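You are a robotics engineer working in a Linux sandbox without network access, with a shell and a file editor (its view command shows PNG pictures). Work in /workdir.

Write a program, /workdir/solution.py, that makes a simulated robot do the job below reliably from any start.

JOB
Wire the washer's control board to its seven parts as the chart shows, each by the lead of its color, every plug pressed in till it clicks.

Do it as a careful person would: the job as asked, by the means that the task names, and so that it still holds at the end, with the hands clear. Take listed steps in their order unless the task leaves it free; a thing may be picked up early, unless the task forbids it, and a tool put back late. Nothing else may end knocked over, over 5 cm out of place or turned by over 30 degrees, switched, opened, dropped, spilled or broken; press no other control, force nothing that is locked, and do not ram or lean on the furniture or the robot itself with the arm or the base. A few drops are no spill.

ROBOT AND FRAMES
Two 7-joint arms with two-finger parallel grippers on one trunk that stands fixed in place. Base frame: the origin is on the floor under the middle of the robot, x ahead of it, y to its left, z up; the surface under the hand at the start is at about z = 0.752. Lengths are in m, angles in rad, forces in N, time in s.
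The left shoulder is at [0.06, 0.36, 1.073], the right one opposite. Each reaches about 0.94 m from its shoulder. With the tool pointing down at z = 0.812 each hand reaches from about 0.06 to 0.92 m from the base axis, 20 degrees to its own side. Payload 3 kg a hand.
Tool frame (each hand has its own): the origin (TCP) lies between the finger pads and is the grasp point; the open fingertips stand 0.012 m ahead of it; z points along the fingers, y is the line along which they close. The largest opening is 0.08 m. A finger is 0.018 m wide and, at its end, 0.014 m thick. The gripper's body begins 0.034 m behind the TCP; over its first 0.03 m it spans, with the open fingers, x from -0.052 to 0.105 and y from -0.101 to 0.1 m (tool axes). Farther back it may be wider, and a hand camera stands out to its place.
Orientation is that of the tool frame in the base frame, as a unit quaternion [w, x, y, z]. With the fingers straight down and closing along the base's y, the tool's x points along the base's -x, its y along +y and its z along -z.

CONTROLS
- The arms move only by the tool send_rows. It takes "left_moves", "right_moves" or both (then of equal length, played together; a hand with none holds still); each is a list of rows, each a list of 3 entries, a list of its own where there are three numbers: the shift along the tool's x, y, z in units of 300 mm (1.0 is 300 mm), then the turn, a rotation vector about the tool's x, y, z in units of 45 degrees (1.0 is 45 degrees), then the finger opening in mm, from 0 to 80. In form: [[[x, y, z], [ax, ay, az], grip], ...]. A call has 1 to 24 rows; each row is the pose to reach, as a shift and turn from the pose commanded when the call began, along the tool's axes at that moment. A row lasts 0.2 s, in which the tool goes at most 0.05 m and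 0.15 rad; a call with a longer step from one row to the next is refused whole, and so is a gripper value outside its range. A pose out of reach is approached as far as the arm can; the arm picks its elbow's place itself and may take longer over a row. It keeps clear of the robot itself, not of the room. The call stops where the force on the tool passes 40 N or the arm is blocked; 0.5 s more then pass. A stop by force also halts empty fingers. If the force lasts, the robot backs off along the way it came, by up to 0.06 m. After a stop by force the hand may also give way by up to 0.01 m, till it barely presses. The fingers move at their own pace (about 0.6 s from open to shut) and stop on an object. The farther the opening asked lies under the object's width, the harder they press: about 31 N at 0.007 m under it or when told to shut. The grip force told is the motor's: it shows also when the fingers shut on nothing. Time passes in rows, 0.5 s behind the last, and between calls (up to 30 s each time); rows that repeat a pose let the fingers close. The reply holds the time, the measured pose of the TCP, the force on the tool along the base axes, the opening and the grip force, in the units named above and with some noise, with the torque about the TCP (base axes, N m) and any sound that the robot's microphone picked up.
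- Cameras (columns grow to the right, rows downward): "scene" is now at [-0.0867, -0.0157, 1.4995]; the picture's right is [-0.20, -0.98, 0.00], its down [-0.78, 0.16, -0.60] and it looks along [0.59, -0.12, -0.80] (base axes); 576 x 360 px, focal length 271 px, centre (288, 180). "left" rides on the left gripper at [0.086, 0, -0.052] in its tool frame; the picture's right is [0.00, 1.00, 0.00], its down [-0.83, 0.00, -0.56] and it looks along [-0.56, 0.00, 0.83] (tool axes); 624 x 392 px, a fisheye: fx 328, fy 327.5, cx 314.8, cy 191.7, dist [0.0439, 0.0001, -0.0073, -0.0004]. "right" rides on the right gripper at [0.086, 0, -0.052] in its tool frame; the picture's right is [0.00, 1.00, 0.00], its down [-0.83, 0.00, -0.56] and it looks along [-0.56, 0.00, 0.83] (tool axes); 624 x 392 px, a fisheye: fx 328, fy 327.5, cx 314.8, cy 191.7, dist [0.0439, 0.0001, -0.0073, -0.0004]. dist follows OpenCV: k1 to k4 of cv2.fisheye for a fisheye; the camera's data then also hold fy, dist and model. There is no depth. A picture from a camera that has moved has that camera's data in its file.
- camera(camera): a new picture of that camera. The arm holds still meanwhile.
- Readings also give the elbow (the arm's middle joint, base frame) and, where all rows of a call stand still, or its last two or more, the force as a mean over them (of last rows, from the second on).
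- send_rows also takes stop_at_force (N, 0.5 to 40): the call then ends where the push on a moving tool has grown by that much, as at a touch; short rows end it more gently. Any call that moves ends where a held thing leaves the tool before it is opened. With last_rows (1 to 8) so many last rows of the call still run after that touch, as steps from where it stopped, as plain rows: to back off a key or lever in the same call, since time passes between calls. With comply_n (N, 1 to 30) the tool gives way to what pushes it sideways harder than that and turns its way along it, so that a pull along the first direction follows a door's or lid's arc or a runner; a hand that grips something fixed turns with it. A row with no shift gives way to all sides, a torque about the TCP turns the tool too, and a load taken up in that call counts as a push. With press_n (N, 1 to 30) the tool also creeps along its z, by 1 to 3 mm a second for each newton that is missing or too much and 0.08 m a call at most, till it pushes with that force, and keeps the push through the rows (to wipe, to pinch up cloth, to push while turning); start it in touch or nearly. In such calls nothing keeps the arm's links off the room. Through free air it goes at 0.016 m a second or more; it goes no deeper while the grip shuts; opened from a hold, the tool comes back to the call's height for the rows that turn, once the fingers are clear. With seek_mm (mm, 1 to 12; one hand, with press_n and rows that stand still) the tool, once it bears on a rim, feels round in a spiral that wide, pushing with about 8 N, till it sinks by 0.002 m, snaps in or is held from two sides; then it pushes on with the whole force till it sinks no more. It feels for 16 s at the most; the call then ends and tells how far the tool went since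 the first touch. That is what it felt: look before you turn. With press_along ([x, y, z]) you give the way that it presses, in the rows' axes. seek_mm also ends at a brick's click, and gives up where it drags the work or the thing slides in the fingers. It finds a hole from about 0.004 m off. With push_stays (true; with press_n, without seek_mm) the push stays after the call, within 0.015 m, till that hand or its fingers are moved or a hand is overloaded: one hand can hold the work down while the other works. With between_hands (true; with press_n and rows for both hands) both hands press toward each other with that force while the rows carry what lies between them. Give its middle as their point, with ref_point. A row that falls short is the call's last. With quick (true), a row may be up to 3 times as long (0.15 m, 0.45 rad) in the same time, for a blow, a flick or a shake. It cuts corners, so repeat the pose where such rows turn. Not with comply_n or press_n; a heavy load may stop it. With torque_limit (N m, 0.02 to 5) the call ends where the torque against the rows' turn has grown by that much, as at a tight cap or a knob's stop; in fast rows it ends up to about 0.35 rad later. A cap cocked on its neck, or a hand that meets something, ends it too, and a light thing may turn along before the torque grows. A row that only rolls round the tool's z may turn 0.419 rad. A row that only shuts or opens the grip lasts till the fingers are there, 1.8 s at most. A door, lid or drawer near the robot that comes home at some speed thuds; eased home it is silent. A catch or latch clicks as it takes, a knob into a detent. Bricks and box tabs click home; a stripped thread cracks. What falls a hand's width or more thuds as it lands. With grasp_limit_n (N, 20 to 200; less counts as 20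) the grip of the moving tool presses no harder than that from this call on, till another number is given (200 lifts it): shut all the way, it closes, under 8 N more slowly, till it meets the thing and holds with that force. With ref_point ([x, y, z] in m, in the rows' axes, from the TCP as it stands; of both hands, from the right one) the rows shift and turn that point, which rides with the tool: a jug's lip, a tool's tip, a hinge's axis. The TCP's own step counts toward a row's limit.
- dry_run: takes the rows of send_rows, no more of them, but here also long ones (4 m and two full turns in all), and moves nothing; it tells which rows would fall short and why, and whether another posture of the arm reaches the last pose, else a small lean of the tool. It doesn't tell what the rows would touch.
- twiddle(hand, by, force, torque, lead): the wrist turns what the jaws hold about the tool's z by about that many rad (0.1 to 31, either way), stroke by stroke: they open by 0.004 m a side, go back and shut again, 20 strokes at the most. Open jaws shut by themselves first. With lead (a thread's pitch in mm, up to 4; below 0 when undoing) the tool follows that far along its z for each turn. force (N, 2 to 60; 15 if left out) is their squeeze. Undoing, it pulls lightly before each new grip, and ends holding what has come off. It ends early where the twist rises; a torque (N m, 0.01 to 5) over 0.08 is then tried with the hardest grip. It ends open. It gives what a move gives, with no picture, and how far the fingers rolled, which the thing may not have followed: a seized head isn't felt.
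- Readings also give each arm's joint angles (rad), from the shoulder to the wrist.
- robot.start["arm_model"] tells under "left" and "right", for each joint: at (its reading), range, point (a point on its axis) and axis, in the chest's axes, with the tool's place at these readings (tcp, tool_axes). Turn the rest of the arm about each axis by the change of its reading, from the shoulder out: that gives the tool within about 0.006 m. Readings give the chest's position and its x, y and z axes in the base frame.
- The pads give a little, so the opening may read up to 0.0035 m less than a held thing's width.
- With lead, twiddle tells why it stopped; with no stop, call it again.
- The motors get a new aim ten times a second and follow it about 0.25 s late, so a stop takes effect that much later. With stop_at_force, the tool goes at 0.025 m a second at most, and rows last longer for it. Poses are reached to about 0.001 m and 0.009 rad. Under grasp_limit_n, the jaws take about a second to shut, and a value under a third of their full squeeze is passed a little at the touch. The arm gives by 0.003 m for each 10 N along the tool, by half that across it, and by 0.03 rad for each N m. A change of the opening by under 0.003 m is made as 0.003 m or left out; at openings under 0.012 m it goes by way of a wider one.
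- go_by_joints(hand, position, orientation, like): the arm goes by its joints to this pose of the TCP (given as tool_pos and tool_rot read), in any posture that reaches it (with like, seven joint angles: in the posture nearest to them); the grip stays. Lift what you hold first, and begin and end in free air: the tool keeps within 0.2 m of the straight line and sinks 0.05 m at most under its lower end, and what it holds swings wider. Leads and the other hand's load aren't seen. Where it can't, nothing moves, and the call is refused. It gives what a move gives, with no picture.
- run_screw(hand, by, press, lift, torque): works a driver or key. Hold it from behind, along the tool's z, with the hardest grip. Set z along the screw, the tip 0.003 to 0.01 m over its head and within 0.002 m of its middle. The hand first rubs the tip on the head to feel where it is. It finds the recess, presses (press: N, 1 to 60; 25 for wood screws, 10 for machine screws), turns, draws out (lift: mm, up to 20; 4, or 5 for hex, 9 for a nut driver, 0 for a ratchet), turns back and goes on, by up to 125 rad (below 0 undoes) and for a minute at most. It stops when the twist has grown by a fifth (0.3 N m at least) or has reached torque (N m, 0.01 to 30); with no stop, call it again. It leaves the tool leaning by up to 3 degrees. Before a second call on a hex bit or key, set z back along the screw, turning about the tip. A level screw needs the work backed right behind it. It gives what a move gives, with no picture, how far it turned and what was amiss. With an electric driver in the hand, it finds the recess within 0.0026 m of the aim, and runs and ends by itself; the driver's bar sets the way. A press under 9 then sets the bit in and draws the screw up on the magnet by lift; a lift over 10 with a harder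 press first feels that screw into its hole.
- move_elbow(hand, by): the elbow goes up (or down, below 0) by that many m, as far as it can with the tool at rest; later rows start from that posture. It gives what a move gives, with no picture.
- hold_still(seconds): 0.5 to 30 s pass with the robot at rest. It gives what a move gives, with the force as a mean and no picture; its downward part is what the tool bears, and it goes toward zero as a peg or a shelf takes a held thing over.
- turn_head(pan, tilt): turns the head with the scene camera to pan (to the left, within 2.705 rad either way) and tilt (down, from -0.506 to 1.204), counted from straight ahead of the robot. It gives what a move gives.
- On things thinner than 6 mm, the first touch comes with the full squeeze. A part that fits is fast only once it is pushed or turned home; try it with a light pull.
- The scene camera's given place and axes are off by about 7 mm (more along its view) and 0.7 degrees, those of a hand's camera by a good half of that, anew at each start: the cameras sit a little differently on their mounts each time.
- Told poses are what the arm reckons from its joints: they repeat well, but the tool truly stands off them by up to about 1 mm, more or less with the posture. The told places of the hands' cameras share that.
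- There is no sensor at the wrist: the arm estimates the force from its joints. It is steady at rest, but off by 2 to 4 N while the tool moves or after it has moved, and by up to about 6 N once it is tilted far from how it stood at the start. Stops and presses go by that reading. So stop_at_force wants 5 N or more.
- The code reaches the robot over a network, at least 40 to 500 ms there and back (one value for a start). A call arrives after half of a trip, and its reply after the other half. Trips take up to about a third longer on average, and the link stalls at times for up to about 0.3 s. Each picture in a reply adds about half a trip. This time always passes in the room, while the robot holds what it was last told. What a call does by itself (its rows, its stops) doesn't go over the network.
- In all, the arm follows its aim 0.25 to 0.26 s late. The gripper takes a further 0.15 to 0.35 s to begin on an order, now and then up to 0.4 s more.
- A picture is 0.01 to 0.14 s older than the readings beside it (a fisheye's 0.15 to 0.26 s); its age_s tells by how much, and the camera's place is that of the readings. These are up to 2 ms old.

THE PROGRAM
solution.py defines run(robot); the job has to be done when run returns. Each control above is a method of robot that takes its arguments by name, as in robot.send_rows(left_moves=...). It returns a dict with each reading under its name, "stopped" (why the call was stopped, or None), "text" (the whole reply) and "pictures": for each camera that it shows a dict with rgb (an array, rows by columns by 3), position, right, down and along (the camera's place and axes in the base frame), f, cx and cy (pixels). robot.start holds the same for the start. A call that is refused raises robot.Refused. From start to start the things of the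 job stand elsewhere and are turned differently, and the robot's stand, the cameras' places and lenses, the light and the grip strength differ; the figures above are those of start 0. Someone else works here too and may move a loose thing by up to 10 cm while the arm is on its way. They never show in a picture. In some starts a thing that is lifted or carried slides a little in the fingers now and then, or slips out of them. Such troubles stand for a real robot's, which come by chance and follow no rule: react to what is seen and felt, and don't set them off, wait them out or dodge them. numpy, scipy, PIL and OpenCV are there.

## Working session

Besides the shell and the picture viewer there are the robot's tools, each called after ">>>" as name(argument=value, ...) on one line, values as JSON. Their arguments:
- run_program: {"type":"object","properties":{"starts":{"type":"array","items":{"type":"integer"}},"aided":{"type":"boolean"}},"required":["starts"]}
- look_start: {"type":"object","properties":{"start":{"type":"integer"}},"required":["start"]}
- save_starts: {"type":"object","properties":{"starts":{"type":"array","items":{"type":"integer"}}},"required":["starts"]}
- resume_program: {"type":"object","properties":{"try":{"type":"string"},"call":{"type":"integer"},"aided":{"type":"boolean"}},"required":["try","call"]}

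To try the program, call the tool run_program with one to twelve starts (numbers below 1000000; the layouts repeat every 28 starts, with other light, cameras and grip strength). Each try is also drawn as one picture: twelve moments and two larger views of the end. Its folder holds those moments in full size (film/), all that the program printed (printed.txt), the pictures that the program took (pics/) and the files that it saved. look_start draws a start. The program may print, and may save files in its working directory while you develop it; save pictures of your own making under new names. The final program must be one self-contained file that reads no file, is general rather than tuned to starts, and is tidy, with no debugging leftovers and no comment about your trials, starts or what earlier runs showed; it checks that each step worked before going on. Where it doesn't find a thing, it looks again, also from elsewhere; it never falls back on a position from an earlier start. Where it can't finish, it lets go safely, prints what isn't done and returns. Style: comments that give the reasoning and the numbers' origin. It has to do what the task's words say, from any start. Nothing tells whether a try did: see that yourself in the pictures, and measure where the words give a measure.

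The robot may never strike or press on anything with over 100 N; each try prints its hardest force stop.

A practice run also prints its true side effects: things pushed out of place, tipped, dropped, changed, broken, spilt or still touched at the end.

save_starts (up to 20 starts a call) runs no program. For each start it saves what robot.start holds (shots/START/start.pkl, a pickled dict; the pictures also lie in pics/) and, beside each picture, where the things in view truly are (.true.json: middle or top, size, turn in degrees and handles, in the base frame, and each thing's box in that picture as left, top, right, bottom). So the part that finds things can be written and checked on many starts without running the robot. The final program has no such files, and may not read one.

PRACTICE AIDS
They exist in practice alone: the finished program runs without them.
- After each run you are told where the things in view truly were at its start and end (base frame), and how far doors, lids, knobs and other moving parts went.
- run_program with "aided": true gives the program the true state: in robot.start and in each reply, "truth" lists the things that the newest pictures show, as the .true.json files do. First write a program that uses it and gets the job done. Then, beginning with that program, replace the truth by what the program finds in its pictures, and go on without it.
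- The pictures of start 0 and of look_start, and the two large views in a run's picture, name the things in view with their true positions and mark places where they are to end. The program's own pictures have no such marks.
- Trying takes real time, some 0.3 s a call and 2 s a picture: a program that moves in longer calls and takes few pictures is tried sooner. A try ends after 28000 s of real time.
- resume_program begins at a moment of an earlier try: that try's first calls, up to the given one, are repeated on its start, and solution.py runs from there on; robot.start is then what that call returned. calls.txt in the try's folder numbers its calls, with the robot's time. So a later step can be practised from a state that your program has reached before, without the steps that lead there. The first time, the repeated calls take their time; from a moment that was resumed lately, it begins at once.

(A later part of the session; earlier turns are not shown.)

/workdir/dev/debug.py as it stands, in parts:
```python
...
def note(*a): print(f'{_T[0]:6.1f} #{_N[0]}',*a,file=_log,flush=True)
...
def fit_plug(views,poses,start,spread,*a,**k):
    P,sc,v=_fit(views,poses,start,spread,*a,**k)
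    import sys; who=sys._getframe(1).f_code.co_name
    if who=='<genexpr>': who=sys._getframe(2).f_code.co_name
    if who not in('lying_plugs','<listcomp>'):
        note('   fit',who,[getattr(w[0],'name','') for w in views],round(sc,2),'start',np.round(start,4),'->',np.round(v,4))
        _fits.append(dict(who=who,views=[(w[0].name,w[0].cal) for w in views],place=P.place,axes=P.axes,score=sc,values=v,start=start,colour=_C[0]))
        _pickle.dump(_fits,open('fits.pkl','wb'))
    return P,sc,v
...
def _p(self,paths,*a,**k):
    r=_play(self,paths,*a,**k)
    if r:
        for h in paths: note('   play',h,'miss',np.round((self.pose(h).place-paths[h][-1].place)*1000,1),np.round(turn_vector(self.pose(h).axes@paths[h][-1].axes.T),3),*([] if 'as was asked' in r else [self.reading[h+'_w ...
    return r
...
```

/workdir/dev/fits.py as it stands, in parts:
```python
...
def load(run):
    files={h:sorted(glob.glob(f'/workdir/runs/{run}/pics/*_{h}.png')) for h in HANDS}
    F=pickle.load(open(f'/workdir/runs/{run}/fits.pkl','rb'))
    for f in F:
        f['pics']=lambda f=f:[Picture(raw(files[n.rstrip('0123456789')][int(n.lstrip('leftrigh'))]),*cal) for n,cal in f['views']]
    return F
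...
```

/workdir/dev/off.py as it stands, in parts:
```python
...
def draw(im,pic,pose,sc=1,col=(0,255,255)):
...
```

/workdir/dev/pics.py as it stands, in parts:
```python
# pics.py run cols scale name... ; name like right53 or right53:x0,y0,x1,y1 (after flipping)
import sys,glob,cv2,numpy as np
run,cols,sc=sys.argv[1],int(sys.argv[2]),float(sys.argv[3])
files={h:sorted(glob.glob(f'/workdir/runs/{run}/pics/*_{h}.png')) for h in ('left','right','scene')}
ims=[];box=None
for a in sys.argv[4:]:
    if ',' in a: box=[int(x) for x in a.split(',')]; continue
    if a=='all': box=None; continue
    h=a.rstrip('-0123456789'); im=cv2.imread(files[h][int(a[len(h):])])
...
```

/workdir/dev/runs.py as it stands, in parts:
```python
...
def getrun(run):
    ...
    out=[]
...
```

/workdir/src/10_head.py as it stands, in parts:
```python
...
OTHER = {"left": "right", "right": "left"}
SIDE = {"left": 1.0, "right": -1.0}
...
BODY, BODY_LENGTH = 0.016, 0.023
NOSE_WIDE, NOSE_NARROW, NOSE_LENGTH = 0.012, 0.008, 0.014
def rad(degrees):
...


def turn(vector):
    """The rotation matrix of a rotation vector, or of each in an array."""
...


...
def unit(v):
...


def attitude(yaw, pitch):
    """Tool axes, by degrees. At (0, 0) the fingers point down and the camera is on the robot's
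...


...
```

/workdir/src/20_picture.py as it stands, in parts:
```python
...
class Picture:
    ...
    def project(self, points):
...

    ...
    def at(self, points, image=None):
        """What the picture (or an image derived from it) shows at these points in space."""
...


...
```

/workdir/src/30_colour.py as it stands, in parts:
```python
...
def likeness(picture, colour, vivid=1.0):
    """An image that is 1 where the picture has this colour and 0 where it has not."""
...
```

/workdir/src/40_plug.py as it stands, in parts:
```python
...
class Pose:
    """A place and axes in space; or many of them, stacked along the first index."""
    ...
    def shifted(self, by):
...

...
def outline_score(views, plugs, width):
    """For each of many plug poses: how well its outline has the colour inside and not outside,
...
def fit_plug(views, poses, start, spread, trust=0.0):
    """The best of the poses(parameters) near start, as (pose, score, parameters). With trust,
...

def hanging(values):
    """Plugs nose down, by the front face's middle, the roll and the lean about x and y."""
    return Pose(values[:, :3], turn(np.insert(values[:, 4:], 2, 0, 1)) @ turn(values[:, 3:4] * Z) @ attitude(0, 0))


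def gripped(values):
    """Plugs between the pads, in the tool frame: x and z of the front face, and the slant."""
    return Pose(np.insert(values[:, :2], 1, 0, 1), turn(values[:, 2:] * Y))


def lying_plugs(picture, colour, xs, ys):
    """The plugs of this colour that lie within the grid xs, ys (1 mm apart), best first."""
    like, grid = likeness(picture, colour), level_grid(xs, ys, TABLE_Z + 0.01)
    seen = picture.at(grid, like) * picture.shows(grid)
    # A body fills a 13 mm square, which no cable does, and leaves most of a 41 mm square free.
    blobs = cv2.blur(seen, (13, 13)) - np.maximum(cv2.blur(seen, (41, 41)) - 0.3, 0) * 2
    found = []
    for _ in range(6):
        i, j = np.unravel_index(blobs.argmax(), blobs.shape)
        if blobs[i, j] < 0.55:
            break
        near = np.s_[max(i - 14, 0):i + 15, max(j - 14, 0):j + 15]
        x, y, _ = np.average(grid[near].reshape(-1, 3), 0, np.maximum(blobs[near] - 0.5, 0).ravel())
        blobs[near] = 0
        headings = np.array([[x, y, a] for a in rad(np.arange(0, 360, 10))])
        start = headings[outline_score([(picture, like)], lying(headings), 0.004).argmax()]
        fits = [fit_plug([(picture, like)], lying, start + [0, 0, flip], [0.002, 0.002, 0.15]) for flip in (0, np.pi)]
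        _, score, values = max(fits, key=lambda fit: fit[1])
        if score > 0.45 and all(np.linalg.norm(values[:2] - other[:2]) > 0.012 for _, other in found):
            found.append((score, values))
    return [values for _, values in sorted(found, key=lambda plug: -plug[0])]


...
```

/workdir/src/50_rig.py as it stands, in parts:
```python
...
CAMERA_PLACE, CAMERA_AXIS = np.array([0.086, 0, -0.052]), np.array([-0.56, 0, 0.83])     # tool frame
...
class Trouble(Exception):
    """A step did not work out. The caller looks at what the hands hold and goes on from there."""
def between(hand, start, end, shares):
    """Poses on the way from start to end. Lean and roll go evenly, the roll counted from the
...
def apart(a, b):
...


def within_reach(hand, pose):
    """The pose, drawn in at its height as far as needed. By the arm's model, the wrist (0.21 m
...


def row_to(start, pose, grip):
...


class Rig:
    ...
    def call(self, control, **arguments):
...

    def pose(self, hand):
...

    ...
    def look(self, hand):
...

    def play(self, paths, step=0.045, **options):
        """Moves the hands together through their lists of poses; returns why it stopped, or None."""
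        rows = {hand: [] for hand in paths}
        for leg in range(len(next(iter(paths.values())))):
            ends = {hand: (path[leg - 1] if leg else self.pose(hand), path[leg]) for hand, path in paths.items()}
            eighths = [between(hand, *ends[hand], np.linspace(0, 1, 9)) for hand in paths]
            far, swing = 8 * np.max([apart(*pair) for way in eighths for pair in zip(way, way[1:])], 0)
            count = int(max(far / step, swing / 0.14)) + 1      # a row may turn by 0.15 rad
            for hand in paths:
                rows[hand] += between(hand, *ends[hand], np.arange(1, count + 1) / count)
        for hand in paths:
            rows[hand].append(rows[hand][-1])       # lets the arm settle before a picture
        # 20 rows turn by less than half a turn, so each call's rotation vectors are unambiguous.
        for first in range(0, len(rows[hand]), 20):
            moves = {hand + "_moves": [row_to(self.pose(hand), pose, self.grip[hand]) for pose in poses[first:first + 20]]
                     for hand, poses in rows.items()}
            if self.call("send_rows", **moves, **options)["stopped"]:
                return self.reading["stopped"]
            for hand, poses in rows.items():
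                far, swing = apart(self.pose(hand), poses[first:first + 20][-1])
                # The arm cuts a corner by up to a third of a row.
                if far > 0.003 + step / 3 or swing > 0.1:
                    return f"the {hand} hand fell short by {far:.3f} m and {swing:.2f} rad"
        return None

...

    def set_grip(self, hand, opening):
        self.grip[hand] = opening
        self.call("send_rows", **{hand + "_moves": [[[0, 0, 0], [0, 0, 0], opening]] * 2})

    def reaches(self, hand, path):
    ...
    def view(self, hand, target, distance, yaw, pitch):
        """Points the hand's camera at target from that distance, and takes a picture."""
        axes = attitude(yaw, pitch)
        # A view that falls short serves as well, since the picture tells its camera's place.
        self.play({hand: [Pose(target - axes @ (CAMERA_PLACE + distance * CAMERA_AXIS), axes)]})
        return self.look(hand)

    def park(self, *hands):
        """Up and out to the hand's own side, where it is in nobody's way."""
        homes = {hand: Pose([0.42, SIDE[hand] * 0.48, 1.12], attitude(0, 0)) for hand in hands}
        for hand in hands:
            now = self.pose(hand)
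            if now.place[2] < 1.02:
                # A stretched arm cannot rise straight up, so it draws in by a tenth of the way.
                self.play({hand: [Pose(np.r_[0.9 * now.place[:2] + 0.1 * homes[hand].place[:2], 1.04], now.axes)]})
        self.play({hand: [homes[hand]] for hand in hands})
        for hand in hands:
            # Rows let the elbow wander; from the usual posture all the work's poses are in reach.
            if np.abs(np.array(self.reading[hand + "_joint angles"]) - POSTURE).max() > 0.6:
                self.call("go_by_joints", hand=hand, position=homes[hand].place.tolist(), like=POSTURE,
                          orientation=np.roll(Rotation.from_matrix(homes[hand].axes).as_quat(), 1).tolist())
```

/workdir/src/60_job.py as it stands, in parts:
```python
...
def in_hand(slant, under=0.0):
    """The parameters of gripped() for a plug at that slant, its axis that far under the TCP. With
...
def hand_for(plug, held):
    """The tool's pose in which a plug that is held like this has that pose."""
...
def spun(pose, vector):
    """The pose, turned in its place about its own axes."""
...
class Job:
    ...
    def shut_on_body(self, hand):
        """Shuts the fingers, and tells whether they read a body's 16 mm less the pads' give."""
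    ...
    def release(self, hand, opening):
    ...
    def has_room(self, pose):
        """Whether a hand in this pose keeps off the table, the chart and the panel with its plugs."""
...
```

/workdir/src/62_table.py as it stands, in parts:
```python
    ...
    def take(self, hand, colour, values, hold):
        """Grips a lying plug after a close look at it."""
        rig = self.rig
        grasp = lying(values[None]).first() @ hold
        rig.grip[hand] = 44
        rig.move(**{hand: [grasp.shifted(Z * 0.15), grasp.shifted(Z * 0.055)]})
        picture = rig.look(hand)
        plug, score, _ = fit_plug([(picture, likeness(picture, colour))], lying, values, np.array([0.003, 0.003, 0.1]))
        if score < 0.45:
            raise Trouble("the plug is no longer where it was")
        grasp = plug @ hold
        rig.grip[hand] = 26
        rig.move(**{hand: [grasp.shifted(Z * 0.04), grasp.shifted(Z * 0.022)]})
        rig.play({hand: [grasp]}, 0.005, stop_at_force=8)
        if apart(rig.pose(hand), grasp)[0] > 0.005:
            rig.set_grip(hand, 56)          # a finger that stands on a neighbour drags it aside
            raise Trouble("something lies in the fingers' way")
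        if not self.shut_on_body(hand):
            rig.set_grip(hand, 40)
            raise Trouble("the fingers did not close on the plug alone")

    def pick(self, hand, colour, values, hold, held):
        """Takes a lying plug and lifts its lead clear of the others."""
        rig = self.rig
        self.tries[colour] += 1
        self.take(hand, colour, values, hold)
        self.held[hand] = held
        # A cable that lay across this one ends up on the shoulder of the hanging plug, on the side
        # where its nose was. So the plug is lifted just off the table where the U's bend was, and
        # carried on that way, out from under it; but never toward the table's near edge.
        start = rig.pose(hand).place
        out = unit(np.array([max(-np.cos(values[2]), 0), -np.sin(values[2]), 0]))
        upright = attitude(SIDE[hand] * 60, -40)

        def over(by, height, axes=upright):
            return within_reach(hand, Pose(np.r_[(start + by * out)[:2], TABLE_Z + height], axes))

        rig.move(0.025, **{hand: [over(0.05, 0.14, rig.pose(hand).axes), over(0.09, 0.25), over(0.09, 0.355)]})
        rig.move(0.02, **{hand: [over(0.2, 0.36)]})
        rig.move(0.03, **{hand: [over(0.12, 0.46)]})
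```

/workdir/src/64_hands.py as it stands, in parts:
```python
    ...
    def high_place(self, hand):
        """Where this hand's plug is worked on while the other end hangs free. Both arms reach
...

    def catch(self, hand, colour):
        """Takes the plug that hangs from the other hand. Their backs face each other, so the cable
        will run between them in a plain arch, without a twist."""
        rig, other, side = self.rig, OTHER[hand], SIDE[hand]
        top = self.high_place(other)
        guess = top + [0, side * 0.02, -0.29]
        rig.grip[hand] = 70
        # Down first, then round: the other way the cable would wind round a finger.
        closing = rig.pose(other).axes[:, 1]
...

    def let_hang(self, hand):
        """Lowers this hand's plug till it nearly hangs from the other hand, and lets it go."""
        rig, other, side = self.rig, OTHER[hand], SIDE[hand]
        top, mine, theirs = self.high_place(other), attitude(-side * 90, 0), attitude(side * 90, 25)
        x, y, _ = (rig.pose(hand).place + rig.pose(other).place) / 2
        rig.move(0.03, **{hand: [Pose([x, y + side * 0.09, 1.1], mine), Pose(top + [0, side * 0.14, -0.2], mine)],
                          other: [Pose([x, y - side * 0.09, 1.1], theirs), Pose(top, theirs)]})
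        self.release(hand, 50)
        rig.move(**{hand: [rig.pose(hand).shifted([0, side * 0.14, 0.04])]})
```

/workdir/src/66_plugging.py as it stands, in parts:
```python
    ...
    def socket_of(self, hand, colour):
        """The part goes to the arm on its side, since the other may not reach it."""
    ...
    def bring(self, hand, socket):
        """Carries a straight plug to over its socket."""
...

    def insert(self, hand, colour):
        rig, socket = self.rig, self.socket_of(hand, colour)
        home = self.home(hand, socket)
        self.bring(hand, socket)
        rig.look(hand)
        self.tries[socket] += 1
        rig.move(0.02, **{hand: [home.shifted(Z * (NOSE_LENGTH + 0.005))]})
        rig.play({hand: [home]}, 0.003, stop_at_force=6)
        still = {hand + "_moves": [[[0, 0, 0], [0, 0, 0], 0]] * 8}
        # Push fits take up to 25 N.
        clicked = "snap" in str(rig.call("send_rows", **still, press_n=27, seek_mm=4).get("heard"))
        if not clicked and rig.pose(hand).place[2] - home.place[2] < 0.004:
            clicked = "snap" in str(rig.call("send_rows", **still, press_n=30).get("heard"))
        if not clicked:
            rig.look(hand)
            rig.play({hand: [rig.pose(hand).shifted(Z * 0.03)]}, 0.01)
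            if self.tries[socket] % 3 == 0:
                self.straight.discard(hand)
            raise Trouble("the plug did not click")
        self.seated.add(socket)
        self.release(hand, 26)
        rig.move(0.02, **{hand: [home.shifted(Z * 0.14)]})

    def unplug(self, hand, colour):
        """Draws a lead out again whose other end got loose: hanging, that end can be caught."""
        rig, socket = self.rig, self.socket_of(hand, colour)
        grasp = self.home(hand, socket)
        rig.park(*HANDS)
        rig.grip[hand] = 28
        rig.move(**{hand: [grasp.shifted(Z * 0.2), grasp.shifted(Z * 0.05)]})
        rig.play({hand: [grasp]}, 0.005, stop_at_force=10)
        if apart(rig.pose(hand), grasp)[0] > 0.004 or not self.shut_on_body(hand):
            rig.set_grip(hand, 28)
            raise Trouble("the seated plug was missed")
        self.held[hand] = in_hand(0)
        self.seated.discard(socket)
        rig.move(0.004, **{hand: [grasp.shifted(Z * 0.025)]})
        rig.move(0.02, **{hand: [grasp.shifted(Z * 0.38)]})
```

View /workdir/v/a.png

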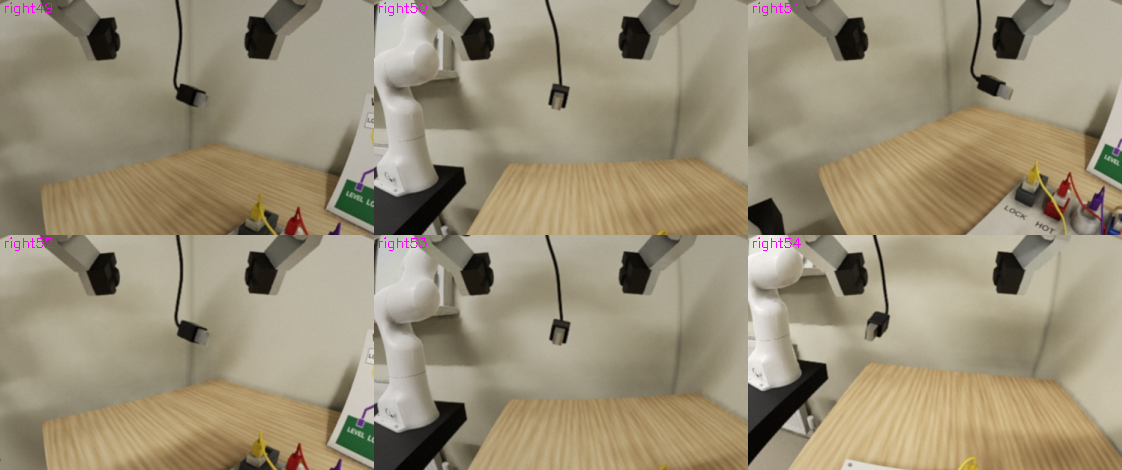

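```bash
cd /workdir; echo 4; grep -B4 -A1 "0.011 m" runs/017_start4/log.txt | cut -c1-230 | head -6;  grep -B5 -A7 "did not click" runs/017_start4/log.txt | cut -c1-230; echo 6; grep -B5 "was missed" runs/017_start6/log.txt | cut -c1-200; for s in 6 9; do grep -B7 "in take : some" runs/017_start$s/log.txt | cut -c1-300; done
```

```text
4
 148.7 #81    send_rows ['l'] stopped: stopped in row 7 (left hand): TOUCH heard: None [ 1.  0. -1.] [-1.  2.  2.] []
 148.7 #81    play left miss [0.2 0.1 6.2] [-0.     0.002 -0.008]
 154.5 #82    send_rows ['l'] stopped: stopped in row 8 (left hand): SANK heard: None [ 2. -1.  0.] [-0.  2.  1.] ['the left tool went since the first touch: [-0.0004, 0.0005, -0.0025]']
 156.9 #83    send_rows ['l'] stopped: None heard: snap [-5.  3. 30.] [0. 1. 1.] []
 161.4 #85    play left miss [ -1.2   0.4 -11.4] [ 0.002  0.002 -0.004] [0.7, -1.5, -1.6] [0.545, -0.045, -0.276, 2.491, -0.021, 0.696, -2.859] the left hand fell short by 0.011 m and 0.00 rad
 161.4 #85  TROUBLE in insert : the left hand fell short by 0.011 m and 0.00 rad
 456.9 #227    shut right 15.9
 456.9 #227 insert left orange
 467.4 #232    send_rows ['l'] stopped: stopped in row 6 (left hand): TOUCH heard: None [-2.  0.  0.] [ 0.  1. -0.] []
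 467.4 #232    play left miss [-0.2  0.1  9.4] [-0.002 -0.002  0.004]
 474.9 #233    send_rows ['l'] stopped: stopped in row 8 (left hand): SANK heard: None [ 0.  0. -0.] [-0.  1.  1.] ['the left tool went since the first touch: [0.0, 0.001, -0.0043]']
 477.1 #235  TROUBLE in insert : the plug did not click
 477.1 #235 insert left orange
 480.6 #238    send_rows ['l'] stopped: stopped in row 6 (left hand): TOUCH heard: None [ 0.  1. -2.] [-0.  3.  0.] []
 480.6 #238    play left miss [-0.1  0.2  9.8] [-0.002 -0.004 -0.   ]
 484.6 #239    send_rows ['l'] stopped: stopped in row 8 (left hand): SANK heard: snap [-0.  1. -2.] [-0.  2.  0.] ['the left tool went since the first touch: [-0.0005, -0.0002, -0.007]']
 488.6 #241 straighten right orange [0.4298 0.0798 0.9987]
 496.8 #246    fit straighten ['left34', 'right23'] 0.63 start [0.0126 0.0099 0.9076] -> [0.0129 0.0076 0.836 ]
 502.1 #249    shut left 7.3
--
 817.5 #404    shut left 15.4
 821.1 #406 insert left red
 843.2 #414    send_rows ['l'] stopped: stopped in row 6 (left hand): TOUCH heard: None [-0. -2. -1.] [0. 1. 1.] []
 843.2 #414    play left miss [0.5 0.2 7.7] [0.002 0.004 0.002]
 851.4 #415    send_rows ['l'] stopped: stopped in row 8 (left hand): SANK heard: None [-0. -1. -2.] [0. 0. 0.] ['the left tool went since the first touch: [-0.0003, -0.0008, -0.002]']
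 853.6 #417  TROUBLE in insert : the plug did not click
 853.6 #417 insert left red
 856.7 #420    send_rows ['l'] stopped: stopped in row 4 (left hand): TOUCH heard: None [ 0.  0. -1.] [ 0. -0.  0.] []
 856.7 #420    play left miss [-0.2  0.2 14.6] [-0.002 -0.    -0.   ]
 865.7 #421    send_rows ['l'] stopped: stopped in row 8 (left hand): SANK heard: None [-0. -1. -0.] [0. 2. 0.] ['the left tool went since the first touch: [-0.0004, -0.0009, -0.0026]']
 867.9 #423  TROUBLE in insert : the plug did not click
 867.9 #423 insert left red
 871.1 #426    send_rows ['l'] stopped: stopped in row 4 (left hand): TOUCH heard: None [-1. -0. -1.] [-0.  1.  2.] []
 871.1 #426    play left miss [ 0.3 -0.  12.8] [0.002 0.    0.004]
 875.3 #427    send_rows ['l'] stopped: stopped in row 8 (left hand): SANK heard: snap [-2. -1.  1.] [ 0. -1.  2.] ['the left tool went since the first touch: [0.0002, 0.0, -0.0062]']
 889.5 #433    go_by_joints [] stopped: None heard: None [-0.  1. -0.] [0. 1. 2.] []
 897.6 #439 lying ('right', 0.08, -0.33) [(0.0, 'purple', [0.336, -0.237, 1.511]), (0.0, 'purple', [0.294, -0.234, 1.533]), (0.0, 'black', [0.462, -0.293, 1.525]), (0.0, 'black', [0.504, -0.295, 1.547])]
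 897.6 #440 plan ('purple', array([ 0.336 , -0.2371,  1.5109]), array([0.006 , 0.0166, 0.7854])) dry runs 1
6
 678.0 #366 catch left red
 691.2 #372    fit catch ['left40', 'left41'] 0.88 start [ 0.4921 -0.2098  0.9685  0.      0.      0.    ] -> [ 0.4911 -0.208   0.9736 -0.5839 -0.0314  0.0376]
 691.2 #372    fit catch ['left40', 'left41'] 0.88 start [ 0.4921 -0.2098  0.9685  0.7854  0.      0.    ] -> [ 0.4918 -0.2093  0.9735  0.5371 -0.0415  0.0216]
 693.5 #374    fit catch ['left40', 'left41', 'left42'] 0.89 start [ 0.4918 -0.2093  0.9735  0.5371 -0.0415  0.0216] -> [ 0.4933 -0.2122  0.974   0.2457 -0.1535 -0.0312]
 697.2 #376    shut left 21.7
 699.8 #378  TROUBLE in catch : the hanging plug was missed
 799.3 #430 lying ('right', 0.08, -0.33) [(0.0, 'purple', [0.383, -0.22, 1.576]), (0.0, 'purple', [0.341, -0.22, 1.566]), (0.0, 'black', [0.666, -0.303, 1.765]), (0.0, 'black', [0.625, -0.31, 1.755])]
 799.3 #431 plan ('purple', array([ 0.3827, -0.2196,  1.576 ]), array([0.006 , 0.0166, 0.7854])) dry runs 1
 799.3 #431 pick right purple [ 0.3827 -0.2196  1.576 ] [0.006  0.0166 0.7854]
 799.3 #431 take right purple [ 0.3827 -0.2196  1.576 ]
 803.5 #433    fit take ['right42'] 0.9 start [ 0.3827 -0.2196  1.576 ] -> [ 0.3838 -0.2201  1.5568]
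 806.5 #435    send_rows ['r'] stopped: stopped in row 4 (right hand): TOUCH heard: None [-2. -0.  2.] [ 2. -0.  6.] []
 806.5 #435    play right miss [ 0.5 -0.  11.4] [-0.002 -0.     0.   ]
 807.9 #436  TROUBLE in take : something lies in the fingers' way
 883.7 #424 lying ('right', 0.08, -0.33) [(0.0, 'purple', [0.439, -0.329, 1.986]), (0.0, 'purple', [0.401, -0.346, 1.999]), (0.0, 'black', [0.668, -0.402, 1.645]), (0.0, 'black', [0.708, -0.398, 1.691])]
 883.7 #425 plan ('purple', array([ 0.4392, -0.3286,  1.9857]), array([0.006 , 0.0166, 0.7854])) dry runs 1
 883.7 #425 pick right purple [ 0.4392 -0.3286  1.9857] [0.006  0.0166 0.7854]
 883.7 #425 take right purple [ 0.4392 -0.3286  1.9857]
 888.2 #427    fit take ['right42'] 0.91 start [ 0.4392 -0.3286  1.9857] -> [ 0.4399 -0.3286  1.9704]
 891.9 #429    send_rows ['r'] stopped: stopped in row 4 (right hand): TOUCH heard: None [-1.  0. -1.] [-1.  0.  2.] ['stops so far: 2']
 891.9 #429    play right miss [-0.6 -0.2 10.8] [ 0.001 -0.004  0.001]
 893.5 #430  TROUBLE in take : something lies in the fingers' way
```

```bash
cd /workdir && python3 - <<'E'
import pickle,numpy as np,glob
np.set_printoptions(precision=2,suppress=True,linewidth=200)
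for s in (0,4,5,6,9):
    F=pickle.load(open(f'runs/017_start{s}/fits.pkl','rb'))
    print(s,'catch',[(f['colour'][:2],round(float(f['score']),2),int(np.degrees(np.linalg.norm(f['values'][4:])))) for f in F if f['who']=='catch' and len(f['views'])==3][:8])
    print('  straighten',[(f['colour'][:2],round(float(f['score']),2)) for f in F if f['who']=='straighten'])
E
```

```text
0 catch [('gr', 0.88, 4), ('bl', 0.88, 4), ('or', 0.89, 4), ('ye', 0.8, 5), ('re', 0.89, 6), ('pu', 0.85, 6), ('bl', 0.82, 1), ('bl', 0.31, 20)]
  straighten [('gr', 0.6), ('gr', 0.58), ('bl', 0.6), ('bl', 0.61), ('or', 0.63), ('or', 0.57), ('ye', 0.55), ('ye', 0.42), ('re', 0.6), ('re', 0.58), ('pu', 0.57), ('pu', 0.58), ('bl', 0.49)]
4 catch [('ye', 0.87, 4), ('gr', 0.91, 6), ('or', 0.87, 5), ('bl', 0.88, 4), ('re', 0.89, 6), ('pu', 0.93, 5), ('bl', 0.88, 3)]
  straighten [('ye', 0.58), ('ye', 0.48), ('gr', 0.6), ('gr', 0.55), ('or', 0.58), ('or', 0.63), ('bl', 0.62), ('bl', 0.58), ('re', 0.6), ('re', 0.59), ('pu', 0.58), ('pu', 0.66), ('bl', 0.55), ('bl', 0.38)]
5 catch [('or', 0.94, 5), ('ye', 0.8, 4), ('bl', 0.92, 5), ('gr', 0.94, 5), ('re', 0.88, 6), ('pu', 0.88, 6), ('bl', 0.86, 5)]
  straighten [('or', 0.63), ('or', 0.56), ('ye', 0.57), ('ye', 0.5), ('bl', 0.63), ('bl', 0.62), ('gr', 0.61), ('gr', 0.6), ('re', 0.62), ('re', 0.5), ('pu', 0.57), ('pu', 0.53), ('bl', 0.54), ('bl', 0.49)]
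6 catch [('or', 0.9, 4), ('ye', 0.7, 5), ('gr', 0.89, 4), ('bl', 0.88, 3), ('re', 0.89, 8), ('re', 0.86, 4), ('bl', 0.88, 4), ('pu', 0.88, 7)]
  straighten [('or', 0.6), ('or', 0.59), ('ye', 0.57), ('ye', 0.5), ('gr', 0.6), ('gr', 0.57), ('bl', 0.61), ('bl', 0.54), ('re', 0.6), ('re', 0.58), ('bl', 0.52), ('bl', 0.52), ('pu', 0.56), ('pu', 0.57)]
9 catch [('or', 0.9, 5), ('ye', 0.81, 4), ('gr', 0.9, 5), ('bl', 0.88, 4), ('re', 0.91, 5), ('bl', 0.88, 6)]
  straighten [('or', 0.64), ('or', 0.58), ('ye', 0.6), ('ye', 0.48), ('gr', 0.61), ('gr', 0.57), ('bl', 0.64), ('bl', 0.58), ('re', 0.6), ('re', 0.66), ('bl', 0.49), ('bl', 0.47)]
```

```bash
cd /workdir && grep -B1 "in take : some" runs/01[4-7]_start*/log.txt | grep miss | cut -c1-120; python3 dev/pics.py 017_start6 2 0.7 right42 right44 && cp v/a.png v/b.png; grep -A9 "807.9 #436  TROUBLE in pick" runs/017_start6/log.txt | cut -c1-220; sed -n '434,437p' runs/017_start6/calls.txt | cut -c1-300
```

```text
runs/014_start3/log.txt- 623.1 #402    play left miss [0.6 0.6 9.8] [-0.006 -0.001  0.   ]
runs/014_start3/log.txt- 635.9 #410    play left miss [ 0.1 -0.1  9.9] [ 0.002 -0.007 -0.   ]
runs/014_start3/log.txt- 648.8 #418    play left miss [ 0.3 -0.1 10.1] [-0.002  0.003 -0.   ]
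runs/014_start3/log.txt- 661.7 #426    play left miss [0.3 0.8 9.9] [0.001 0.002 0.003]
runs/014_start3/log.txt- 674.5 #434    play left miss [-0.1  0.3  9.8] [-0.002  0.     0.002]
runs/014_start3/log.txt- 687.5 #442    play left miss [-0.   0.2  9.8] [ 0.002 -0.001  0.002]
runs/014_start3/log.txt- 700.3 #450    play left miss [-0.6 -0.1  9.8] [-0.001 -0.004  0.001]
runs/014_start3/log.txt- 713.4 #458    play left miss [0.6 0.7 9.9] [-0.005 -0.005  0.006]
runs/014_start3/log.txt-1077.3 #692    play left miss [0.8 0.6 9.9] [ 0.    -0.002  0.003]
runs/014_start3/log.txt-1088.4 #700    play left miss [ 0.7  0.1 10. ] [ 0.005 -0.003 -0.001]
runs/014_start3/log.txt-1099.6 #708    play left miss [0.9 0.2 9.6] [-0.002 -0.    -0.004]
runs/014_start3/log.txt-1111.0 #716    play left miss [0.6 0.4 9.5] [-0.001  0.001  0.003]
runs/014_start3/log.txt-1122.3 #724    play left miss [0.7 0.  8.6] [-0.001 -0.003 -0.001]
runs/014_start3/log.txt-1135.1 #732    play left miss [1.4 0.5 7.1] [-0.001 -0.001 -0.001]
runs/014_start3/log.txt-1146.6 #740    play left miss [0.1 0.4 6.3] [-0.006 -0.001  0.003]
runs/014_start3/log.txt-1157.9 #748    play left miss [ 1.1 -0.4  6.3] [ 0.003  0.003 -0.002]
runs/014_start3/log.txt-1169.3 #756    play left miss [ 0.7 -0.5  6.3] [0.001 0.002 0.004]
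runs/014_start3/log.txt-1180.8 #764    play left miss [ 0.2 -0.5  5.2] [-0.001 -0.001 -0.001]
runs/014_start3/log.txt-1192.0 #772    play left miss [-0.6 -0.4  6.7] [-0.001 -0.001 -0.001] [-0.4, 1.7, 0.4] [-0.124, 
runs/014_start3/log.txt-1203.5 #780    play left miss [0.1 0.2 5.2] [-0.004 -0.001  0.003]
runs/016_start1/log.txt- 133.9 #83    play right miss [ 0.1 -0.  15.3] [-0.003 -0.    -0.001]
runs/016_start12/log.txt- 259.5 #140    play right miss [ 1.  -0.1 14.8] [0.005 0.    0.002]
runs/016_start12/log.txt- 288.8 #156    play right miss [-0.2 -0.3 12.4] [ 0.    -0.    -0.004]
runs/016_start12/log.txt- 317.8 #173    play right miss [ 0.3  0.3 14.8] [-0.005  0.007 -0.004]
runs/016_start12/log.txt- 347.9 #189    play right miss [ 0.1 -0.1 14.9] [-0.    -0.001  0.004]
runs/017_start6/log.txt- 806.5 #435    play right miss [ 0.5 -0.  11.4] [-0.002 -0.     0.   ]
runs/017_start9/log.txt- 891.9 #429    play right miss [-0.6 -0.2 10.8] [ 0.001 -0.004  0.001]
 807.9 #436  TROUBLE in pick : something lies in the fingers' way
 821.2 #444 lying ('right', 0.08, -0.33) [(0.0, 'black', [0.625, -0.31, 1.736]), (0.0, 'black', [0.666, -0.302, 1.759]), (0.78, 'purple', [0.329, -0.22, 1.697]), (1.38, 'purple', [0.383, -0.219, 1.572])]
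 821.2 #445 plan ('black', array([ 0.6254, -0.3097,  1.7362]), array([0.006 , 0.0166, 0.7854])) dry runs 1
 821.2 #445 pick right black [ 0.6254 -0.3097  1.7362] [0.006  0.0166 0.7854]
 821.2 #445 take right black [ 0.6254 -0.3097  1.7362]
 825.2 #447    fit take ['right46'] 0.6 start [ 0.6254 -0.3097  1.7362] -> [ 0.626  -0.3111  1.7451]
 829.7 #450    shut right 15.6
 837.5 #453 wire black
 837.5 #453 straighten right black [ 0.4851 -0.2398  1.26  ]
 843.3 #457    fit straighten ['left48', 'right47'] 0.52 start [0.006  0.0166 0.7854] -> [0.0063 0.0171 0.728 ]
434 803.7 s camera
435 805.0 s send_rows
436 806.5 s send_rows
437 807.9 s send_rows
```

View /workdir/v/b.png

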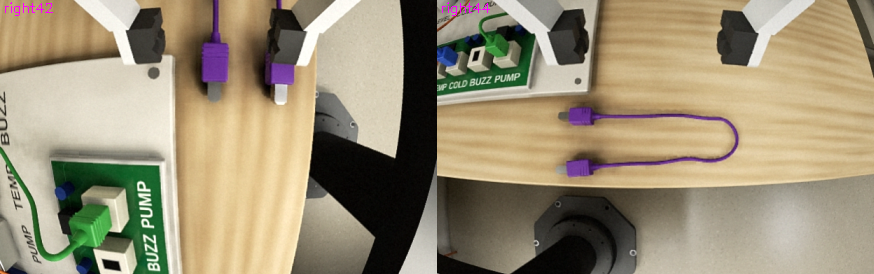

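```bash
cd /workdir && python3 - <<'E'
def sub(p,a,b):
    s=open(p).read(); assert s.count(a)==1,(p,a[:40],s.count(a)); open(p,'w').write(s.replace(a,b))
def cut(p,a,z,b):
    s=open(p).read(); i=s.index(a); j=s.index(z,i) if z else len(s); open(p,'w').write(s[:i]+b+s[j:])

cut('src/50_rig.py','    def play(self','    def set_grip','''    def play(self, goals, step=0.045, **options):
        """Moves the hands together to their goals, by step a row; returns why it stopped, or None."""
        ends = {hand: (hand, self.pose(hand), goal) for hand, goal in goals.items()}
        eighths = [between(*way, np.linspace(0, 1, 9)) for way in ends.values()]
        far, swing = 8 * np.max([apart(*pair) for way in eighths for pair in zip(way, way[1:])], 0)
        count = int(max(far / step, swing / 0.14)) + 1      # a row may turn by 0.15 rad
        shares = np.r_[np.arange(1, count + 1) / count, 1]  # the last pose twice, to settle before a picture
        # 20 rows turn by less than half a turn, so each call's rotation vectors are unambiguous.
        for first in range(0, len(shares), 20):
            rows = {hand: between(*way, shares[first:first + 20]) for hand, way in ends.items()}
            moves = {hand + "_moves": [row_to(self.pose(hand), pose, self.grip[hand]) for pose in rows[hand]] for hand in rows}
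            if self.call("send_rows", **moves, **options)["stopped"]:
                return self.reading["stopped"]
            for hand in rows:
                far, swing = apart(self.pose(hand), rows[hand][-1])
                if far > 0.003 + step / 3 or swing > 0.1:       # a call may end a third of a row behind
                    return f"the {hand} hand fell short by {far:.3f} m and {swing:.2f} rad"
        return None

    def move(self, step=0.045, **paths):
        """Moves the hands through their lists of poses, of which only the last must be in reach."""
        for goals in zip(*paths.values()):
            stopped = self.play(dict(zip(paths, goals)), step)
            if self.reading["stopped"]:
                break
        if stopped:
            raise Trouble(stopped)

    def lower(self, hand, goal, force):
        """Goes to goal or till the hand bears on something, and returns the way that is left.
        The force's estimate may stop it in free air, so it goes on as long as that gains way."""
        left = np.inf
        while True:
            stopped = self.play({hand: goal}, 0.004, stop_at_force=force)
            before, left = left, apart(self.pose(hand), goal)[0]
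            if not stopped or left < 0.002 or left > before - 0.003:
                return left

''')
sub('src/50_rig.py','self.play({hand: [Pose(target - axes @ (CAMERA_PLACE + distance * CAMERA_AXIS), axes)]})','self.play({hand: Pose(target - axes @ (CAMERA_PLACE + distance * CAMERA_AXIS), axes)})')
sub('src/50_rig.py','''                # A stretched arm cannot rise straight up, so it draws in by a tenth of the way.
                self.play({hand: [Pose(np.r_[0.9 * now.place[:2] + 0.1 * homes[hand].place[:2], 1.04], now.axes)]})
        self.play({hand: [homes[hand]] for hand in hands})''','''                self.play({hand: within_reach(hand, Pose(np.r_[now.place[:2], 1.04], now.axes))})
        self.play(homes)''')

cut('src/40_plug.py','def hanging(values)','def gripped','''def loose(values):
    """Plugs in any pose, by the body's middle, the roll and the lean (about x and y) from nose down."""
    axes = turn(np.insert(values[:, 4:], 2, 0, 1)) @ turn(values[:, 3:4] * Z) @ attitude(0, 0)
    return Pose(values[:, :3] + axes[..., 2] * BODY_LENGTH / 2, axes)


''')
sub('src/40_plug.py','def lying_plugs(','''LOOSE_SPREAD = np.array([0.003, 0.003, 0.003, 0.3, 0.15, 0.15])


def loose_plug(views, places):
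    """The plug whose body shows in all views near one of these places, as fit_plug gives it."""
    def blobs(picture, like):
        size = int(0.014 * picture.focal[0] / np.linalg.norm(places.mean(0) - picture.place))
        return picture.at(places, cv2.blur(like, (size, size)) - 0.7 * cv2.blur(like, (3 * size, 3 * size)))

    middle = places[np.min([blobs(*view) for view in views], 0).argmax()]
    leans = np.arange(-1.75, 1.76, 0.25)
    starts = np.array([[*middle, roll, a, b] for roll in rad([0, 30, 60]) for a in leans for b in leans if np.hypot(a, b) < 1.9])
    scores, fits = outline_score(views, loose(starts), 0.004), []
    for _ in range(5):          # a body's outline is much alike from several sides
        start = starts[scores.argmax()]
        scores[np.linalg.norm(starts - start, axis=1) < 0.51] = -1
        fits.append(fit_plug(views, loose, start, LOOSE_SPREAD))
    return max(fits, key=lambda fit: fit[1])


def lying_plugs(''')

sub('src/62_table.py','''        rig.play({hand: [grasp]}, 0.005, stop_at_force=8)
        if apart(rig.pose(hand), grasp)[0] > 0.005:''','''        if rig.lower(hand, grasp, 8) > 0.005:''')
sub('src/62_table.py','''        rig.move(0.03, **{hand: [over(0.12, 0.46)]})
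''','''        rig.move(0.03, **{hand: [over(0.12, 0.46, attitude(SIDE[hand] * 60, -10))]})
        rig.call("hold_still", seconds=1)
        rig.look(hand)
        rig.move(0.02, **{hand: [rig.pose(hand).shifted(-0.08 * X)]})
        rig.call("hold_still", seconds=1)
        rig.look(hand)
''')

cut('src/64_hands.py','    def catch(self','    def let_hang','''    def grasp_in_air(self, hand, plug):
        """The handiest way to take a hanging plug, as (the pose before, the grasp, held)."""
        ways = []
        for slant in (52, 40):          # at more slant, the hand's camera would meet the vise
            for quarter in range(4):
                held, face = in_hand(slant, 0.003), spun(plug, quarter * rad(90) * Z)
                grasp = hand_for(face, held)
                x, _, z = grasp.axes[2]         # the way the cable rises, in the tool frame
                if (z > -0.2 or x < z) and self.has_room(grasp):       # it passes the hand's back
                    cost = apart(grasp, Pose(grasp.place, attitude(-SIDE[hand] * 70, 52)))[1] + (slant < 50) / 2
                    ways.append((cost, grasp.shifted(0.05 * face.axes[:, 0]), grasp, held))
        for _, before, grasp, held in sorted(ways, key=lambda way: way[0]):
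            if self.rig.reaches(hand, [before, grasp]):
                return before, grasp, held
        raise Trouble("the hanging plug cannot be reached")

    def catch(self, hand, colour):
        """Takes the plug that hangs from the other hand. Their backs face each other, so the cable
        will run between them in a plain arch, without a twist."""
        rig, other, side = self.rig, OTHER[hand], SIDE[hand]
        top = self.high_place(other)
        guess = top + [0, side * 0.02, -0.28]
        # A plug that was held before hangs askew from a kink; further tries turn it another way.
        facing = side * (90, 90, 20, 150, -50)[self.tries["catch", colour] % 5]
        self.tries["catch", colour] += 1
        rig.grip[hand] = 70
        # Down first, then round: the other way the cable would wind round a finger.
        closing = rig.pose(other).axes[:, 1]
        yaw = np.degrees(np.arctan2(-closing[0], closing[1]))
        wait = Pose(guess + [-0.03, side * 0.26, 0.1], attitude(-side * 50, 40))
        rig.move(0.035, **{other: [Pose(top, attitude(yaw, 0)), Pose(top, attitude(facing, 0))], hand: [wait, wait]})
        views = [(p, likeness(p, colour)) for p in [rig.view(hand, guess, 0.2, -side * yaw, 45) for yaw in (50, 90)]]
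        span = np.arange(-0.09, 0.091, 0.003)
        plug, score, values = loose_plug(views, guess + np.stack(np.meshgrid(span, span, span), -1).reshape(-1, 3))
        if score < 0.5:
            raise Trouble("no plug hangs there")
        before = self.grasp_in_air(hand, plug)[0]
        rig.move(**{hand: [before.shifted(0.04 * unit(before.place - plug.place)), before]})
        picture = rig.look(hand)
        plug, _, _ = fit_plug(views + [(picture, likeness(picture, colour))], loose, values, LOOSE_SPREAD / 2)
        before, grasp, held = self.grasp_in_air(hand, plug)
        rig.grip[hand] = 44
        rig.move(0.02, **{hand: [before, grasp]})
        if not self.shut_on_body(hand):
            rig.set_grip(hand, 44)
            rig.move(**{hand: [before]})
            raise Trouble("the hanging plug was missed")
        self.held[hand] = held

''')

cut('src/66_plugging.py','    def insert(self','    def unplug','''    def press(self, hand, force, **options):
        """Presses down, and tells whether a plug clicked."""
        rows = {hand + "_moves": [[[0, 0, 0], [0, 0, 0], 0]] * 8}
        return "snap" in str(self.rig.call("send_rows", **rows, press_n=force, **options).get("heard"))

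    def insert(self, hand, colour):
        rig, socket = self.rig, self.socket_of(hand, colour)
        home = self.home(hand, socket)
        self.bring(hand, socket)
        rig.look(hand)
        self.tries[socket] += 1
        rig.move(0.02, **{hand: [home.shifted(Z * (NOSE_LENGTH + 0.005))]})
        if self.tries[socket] % 2 == 0:
            # A cable may lie across the hole: the nose comes down 10 mm beside it and sweeps it off.
            aside = self.panel.axes @ [0.007 if socket >= 7 else -0.007, 0.007 if self.tries[socket] % 4 else -0.007, 0] * 1.4
            rig.move(**{hand: [home.shifted(aside + Z * (NOSE_LENGTH + 0.01))]})
            rig.lower(hand, home.shifted(aside + Z * (NOSE_LENGTH - 0.004)), 6)
            start = rig.pose(hand).shifted(Z * 0.002)
            rig.move(0.005, **{hand: [start, start.shifted(-1.4 * aside), start.shifted(-aside)]})
        rig.play({hand: home}, 0.003, stop_at_force=6)
        clicked = self.press(hand, 27, seek_mm=4)           # push fits take up to 25 N
        if not clicked and rig.pose(hand).place[2] - home.place[2] < NOSE_LENGTH - 0.003:
            clicked = self.press(hand, 30)
            self.press(hand, 1)
        if not clicked:
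            rig.look(hand)
            rig.play({hand: rig.pose(hand).shifted(Z * 0.03)}, 0.01)
            if self.tries[socket] % 2 == 0:
                self.straight.discard(hand)
            raise Trouble("the plug did not click")
        self.seated.add(socket)
        self.release(hand, 26)
        rig.play({hand: home.shifted(Z * 0.14)}, 0.02)

''')
sub('src/66_plugging.py','''        rig.play({hand: [grasp]}, 0.005, stop_at_force=10)
        if apart(rig.pose(hand), grasp)[0] > 0.004 or''','''        if rig.lower(hand, grasp, 10) > 0.004 or''')
sub('dev/debug.py','paths[h][-1].place','paths[h].place')
sub('dev/debug.py','paths[h][-1].axes','paths[h].axes')
sub('dev/debug.py',"if who not in('lying_plugs','<listcomp>'):","if who not in('lying_plugs','<listcomp>','loose_plug'):")
open('dev/debug.py','a').write('''_lp=loose_plug
def loose_plug(views,places):
    P,sc,v=_lp(views,places); note('   fit loose',[getattr(w[0],'name','') for w in views],round(sc,2),np.round(v,4)); return P,sc,v
''')
E
cat dev/off.py | head -30
cat > /tmp/t.py <<'E'
exec(open('dev/runs.py').read())
import time
panel,S,L=getrun('017_start0')
N={l['name']:l for l in L}
C=[l for l in L if l['who']=='catch']
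ims=[]
for k in [0,3,18,21,24,27]:
    ls=C[k:k+3]; col=ls[0]['colour']; ps=[l['pic']() for l in ls]; views=[(p,likeness(p,col)) for p in ps]
    o=OTHER[ls[0]['hand']]; guess=ls[0]['poses'][o].place+[0,SIDE[ls[0]['hand']]*.02,-.28]
    span=np.arange(-0.09,0.091,0.003); t=time.time()
    P,sc,v=loose_plug(views[:2],guess+np.stack(np.meshgrid(span,span,span),-1).reshape(-1,3))
    P2,sc2,v2=fit_plug(views,loose,v,LOOSE_SPREAD/2)
    print(col,round(time.time()-t,1),round(sc,2),np.round(v,3),round(sc2,2),np.round(v2,3),np.round(P2.axes[:,2],2))
E
python3 /tmp/t.py
```

```text
# offline loader of the src modules
import glob,json,sys,time,pickle,os
exec(''.join(open(f).read() for f in sorted(glob.glob('/workdir/src/*.py'))))
np.set_printoptions(precision=4,suppress=True,linewidth=170)
def raw(f):
    d=json.load(open(f[:-4]+'.json')); d['rgb']=cv2.imread(f)[:,:,::-1].copy(); return d
def survey9(s):
    D=f'runs/009_start{s}/pics/'
    panel=find_panel(Picture(raw(D+'000_scene.png')))
    files={h:sorted(glob.glob(D+f'*_{h}.png'))[1:] for h in HANDS}
    views={h:[Picture(raw(f)) for f in files[h][:5]] for h in HANDS}
    panel,mounts,rms=calibrate(views,panel)
    white={h:white_of(views[h][0],panel) for h in HANDS}
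    return panel,mounts,rms,white,{h:[Picture(raw(f),mounts[h],white[h]) for f in files[h]] for h in HANDS}
def truth(s):
    out={}
    for c in ['scene','left','right']:
        for t in json.load(open(f'shots/{s%28}/pics/000_{c}.true.json'))['things']:
            if 'plug' in t['name']: out[tuple(t['centre'])]=t['name'].split()[0]
    return out
S9=[4,7,10,11,14,23,27]
def get9(s):
    v,mounts,white=pickle.load(open('/workdir/dev/cal9.pkl','rb'))[s]
    D=f'/workdir/runs/009_start{s}/pics/'
    return Panel(*v),{h:[Picture(raw(f),mounts[h],white[h]) for f in sorted(glob.glob(D+f'*_{h}.png'))[1:]] for h in HANDS}
def draw(im,pic,pose,sc=1,col=(0,255,255)):
    "im: BGR image scaled by sc, unflipped"
    def box(hx,hy,z0,z1):
        C=np.array([[x,y,z] for x in(-hx,hx) for y in(-hy,hy) for z in(z0,z1)])
        uv=(pic.project(pose.point(C))+.5)*sc-.5
green 0.7 0.91 [ 0.484  0.11   0.983 -0.198  0.084 -0.   ] 0.88 [ 0.484  0.109  0.983 -0.214  0.082 -0.005] [ 0.01  0.08 -1.  ]
blue 0.7 0.66 [ 0.493  0.11   0.982 -0.374 -2.155  0.743] 0.54 [ 0.494  0.109  0.983 -0.485 -2.186  0.74 ] [-0.24 -0.7   0.67]
black 0.7 0.8 [ 0.488 -0.308  0.937  1.747  0.055  0.008] 0.82 [ 0.487 -0.307  0.938  1.802  0.018 -0.001] [ 0.    0.02 -1.  ]
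black 0.7 0.49 [ 0.544  0.068  1.042  0.585  1.196 -0.92 ] 0.31 [ 0.544  0.068  1.042  0.587  1.19  -0.922] [ 0.61  0.79 -0.07]
black 0.7 0.49 [ 0.543  0.07   1.047 -0.144  2.116 -0.615] 0.32 [ 0.543  0.07   1.047 -0.397  2.121 -0.688] [0.24 0.75 0.61]
black 0.6 0.49 [0.405 0.116 1.042 0.322 1.536 0.011] 0.31 [0.405 0.115 1.042 0.391 1.51  0.029] [-0.02  1.   -0.06]
```

```bash
cd /workdir && sed -n 30,48p dev/off.py; cat > /tmp/t.py <<'E'
exec(open('dev/runs.py').read())
panel,S,L=getrun('017_start0')
C=[l for l in L if l['who']=='catch']
ims=[]
for k in [21,27]:
    ls=C[k:k+3]; col=ls[0]['colour']; ps=[l['pic']() for l in ls]; views=[(p,likeness(p,col)) for p in ps]
    o=OTHER[ls[0]['hand']]; guess=ls[0]['poses'][o].place+[0,SIDE[ls[0]['hand']]*.02,-.28]
    span=np.arange(-0.09,0.091,0.003); t=time.time()
    P,sc,v=loose_plug(views[:2],guess+np.stack(np.meshgrid(span,span,span),-1).reshape(-1,3))
    row=[]
    for p,like in views:
        im=cv2.resize(p.data['rgb'][:,:,::-1],None,fx=2,fy=2); draw(im,p,P,2); uv=p.project(v[:3])*2
        row.append(cv2.getRectSubPix(im,(170,170),tuple(uv.tolist()))[::-1,::-1])
        row.append(cv2.getRectSubPix(cv2.resize(np.uint8(np.dstack([like]*3)*255),None,fx=2,fy=2),(170,170),tuple(uv.tolist()))[::-1,::-1])
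    ims.append(np.hstack(row))
cv2.imwrite('v/a.png',np.vstack(ims))
E
python3 /tmp/t.py
```

```text
        uv=(pic.project(pose.point(C))+.5)*sc-.5
        for i in range(8):
            for b in(1,2,4):
                if not i&b: cv2.line(im,tuple((uv[i]*16).astype(int).tolist()),tuple((uv[i|b]*16).astype(int).tolist()),col,1,cv2.LINE_AA,4)
    box(BODY/2,BODY/2,-BODY_LENGTH,0); box(NOSE_WIDE/2,NOSE_NARROW/2,0,NOSE_LENGTH); box(0,0,-BODY_LENGTH-.008,-BODY_LENGTH)
def crop(pic,pose,size=220,metres=0.07,extra=()):
    c=pose.point([0,0,-.008]); uv=pic.project(c); px=metres*pic.focal[0]/np.linalg.norm(c-pic.place); sc=size/px
    im=cv2.resize(pic.data['rgb'][:,:,::-1].copy(),None,fx=sc,fy=sc,interpolation=cv2.INTER_CUBIC)
    draw(im,pic,pose,sc)
    for e in extra: draw(im,pic,e,sc,(255,0,255))
    return cv2.getRectSubPix(im,(size,size),tuple((uv*sc).tolist()))[::-1,::-1].copy()
def sheet(ims,cols,f='/workdir/v/a.png'):
    ims=list(ims)
    while len(ims)%cols: ims.append(np.zeros_like(ims[0]))
    cv2.imwrite(f,np.vstack([np.hstack(ims[i:i+cols]) for i in range(0,len(ims),cols)]))
def tool_of(pic):
    st=pickle.load(open('/workdir/shots/0/start.pkl','rb')); q=st['right_tool_rot']
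    T=Pose(st['right_tool_pos'],Rotation.from_quat(np.roll(q,-1)).as_matrix()); C=Pose(*Picture(st['pictures']['right']).told)
    return Pose(*pic.told)@(C.inverse()@T)
```

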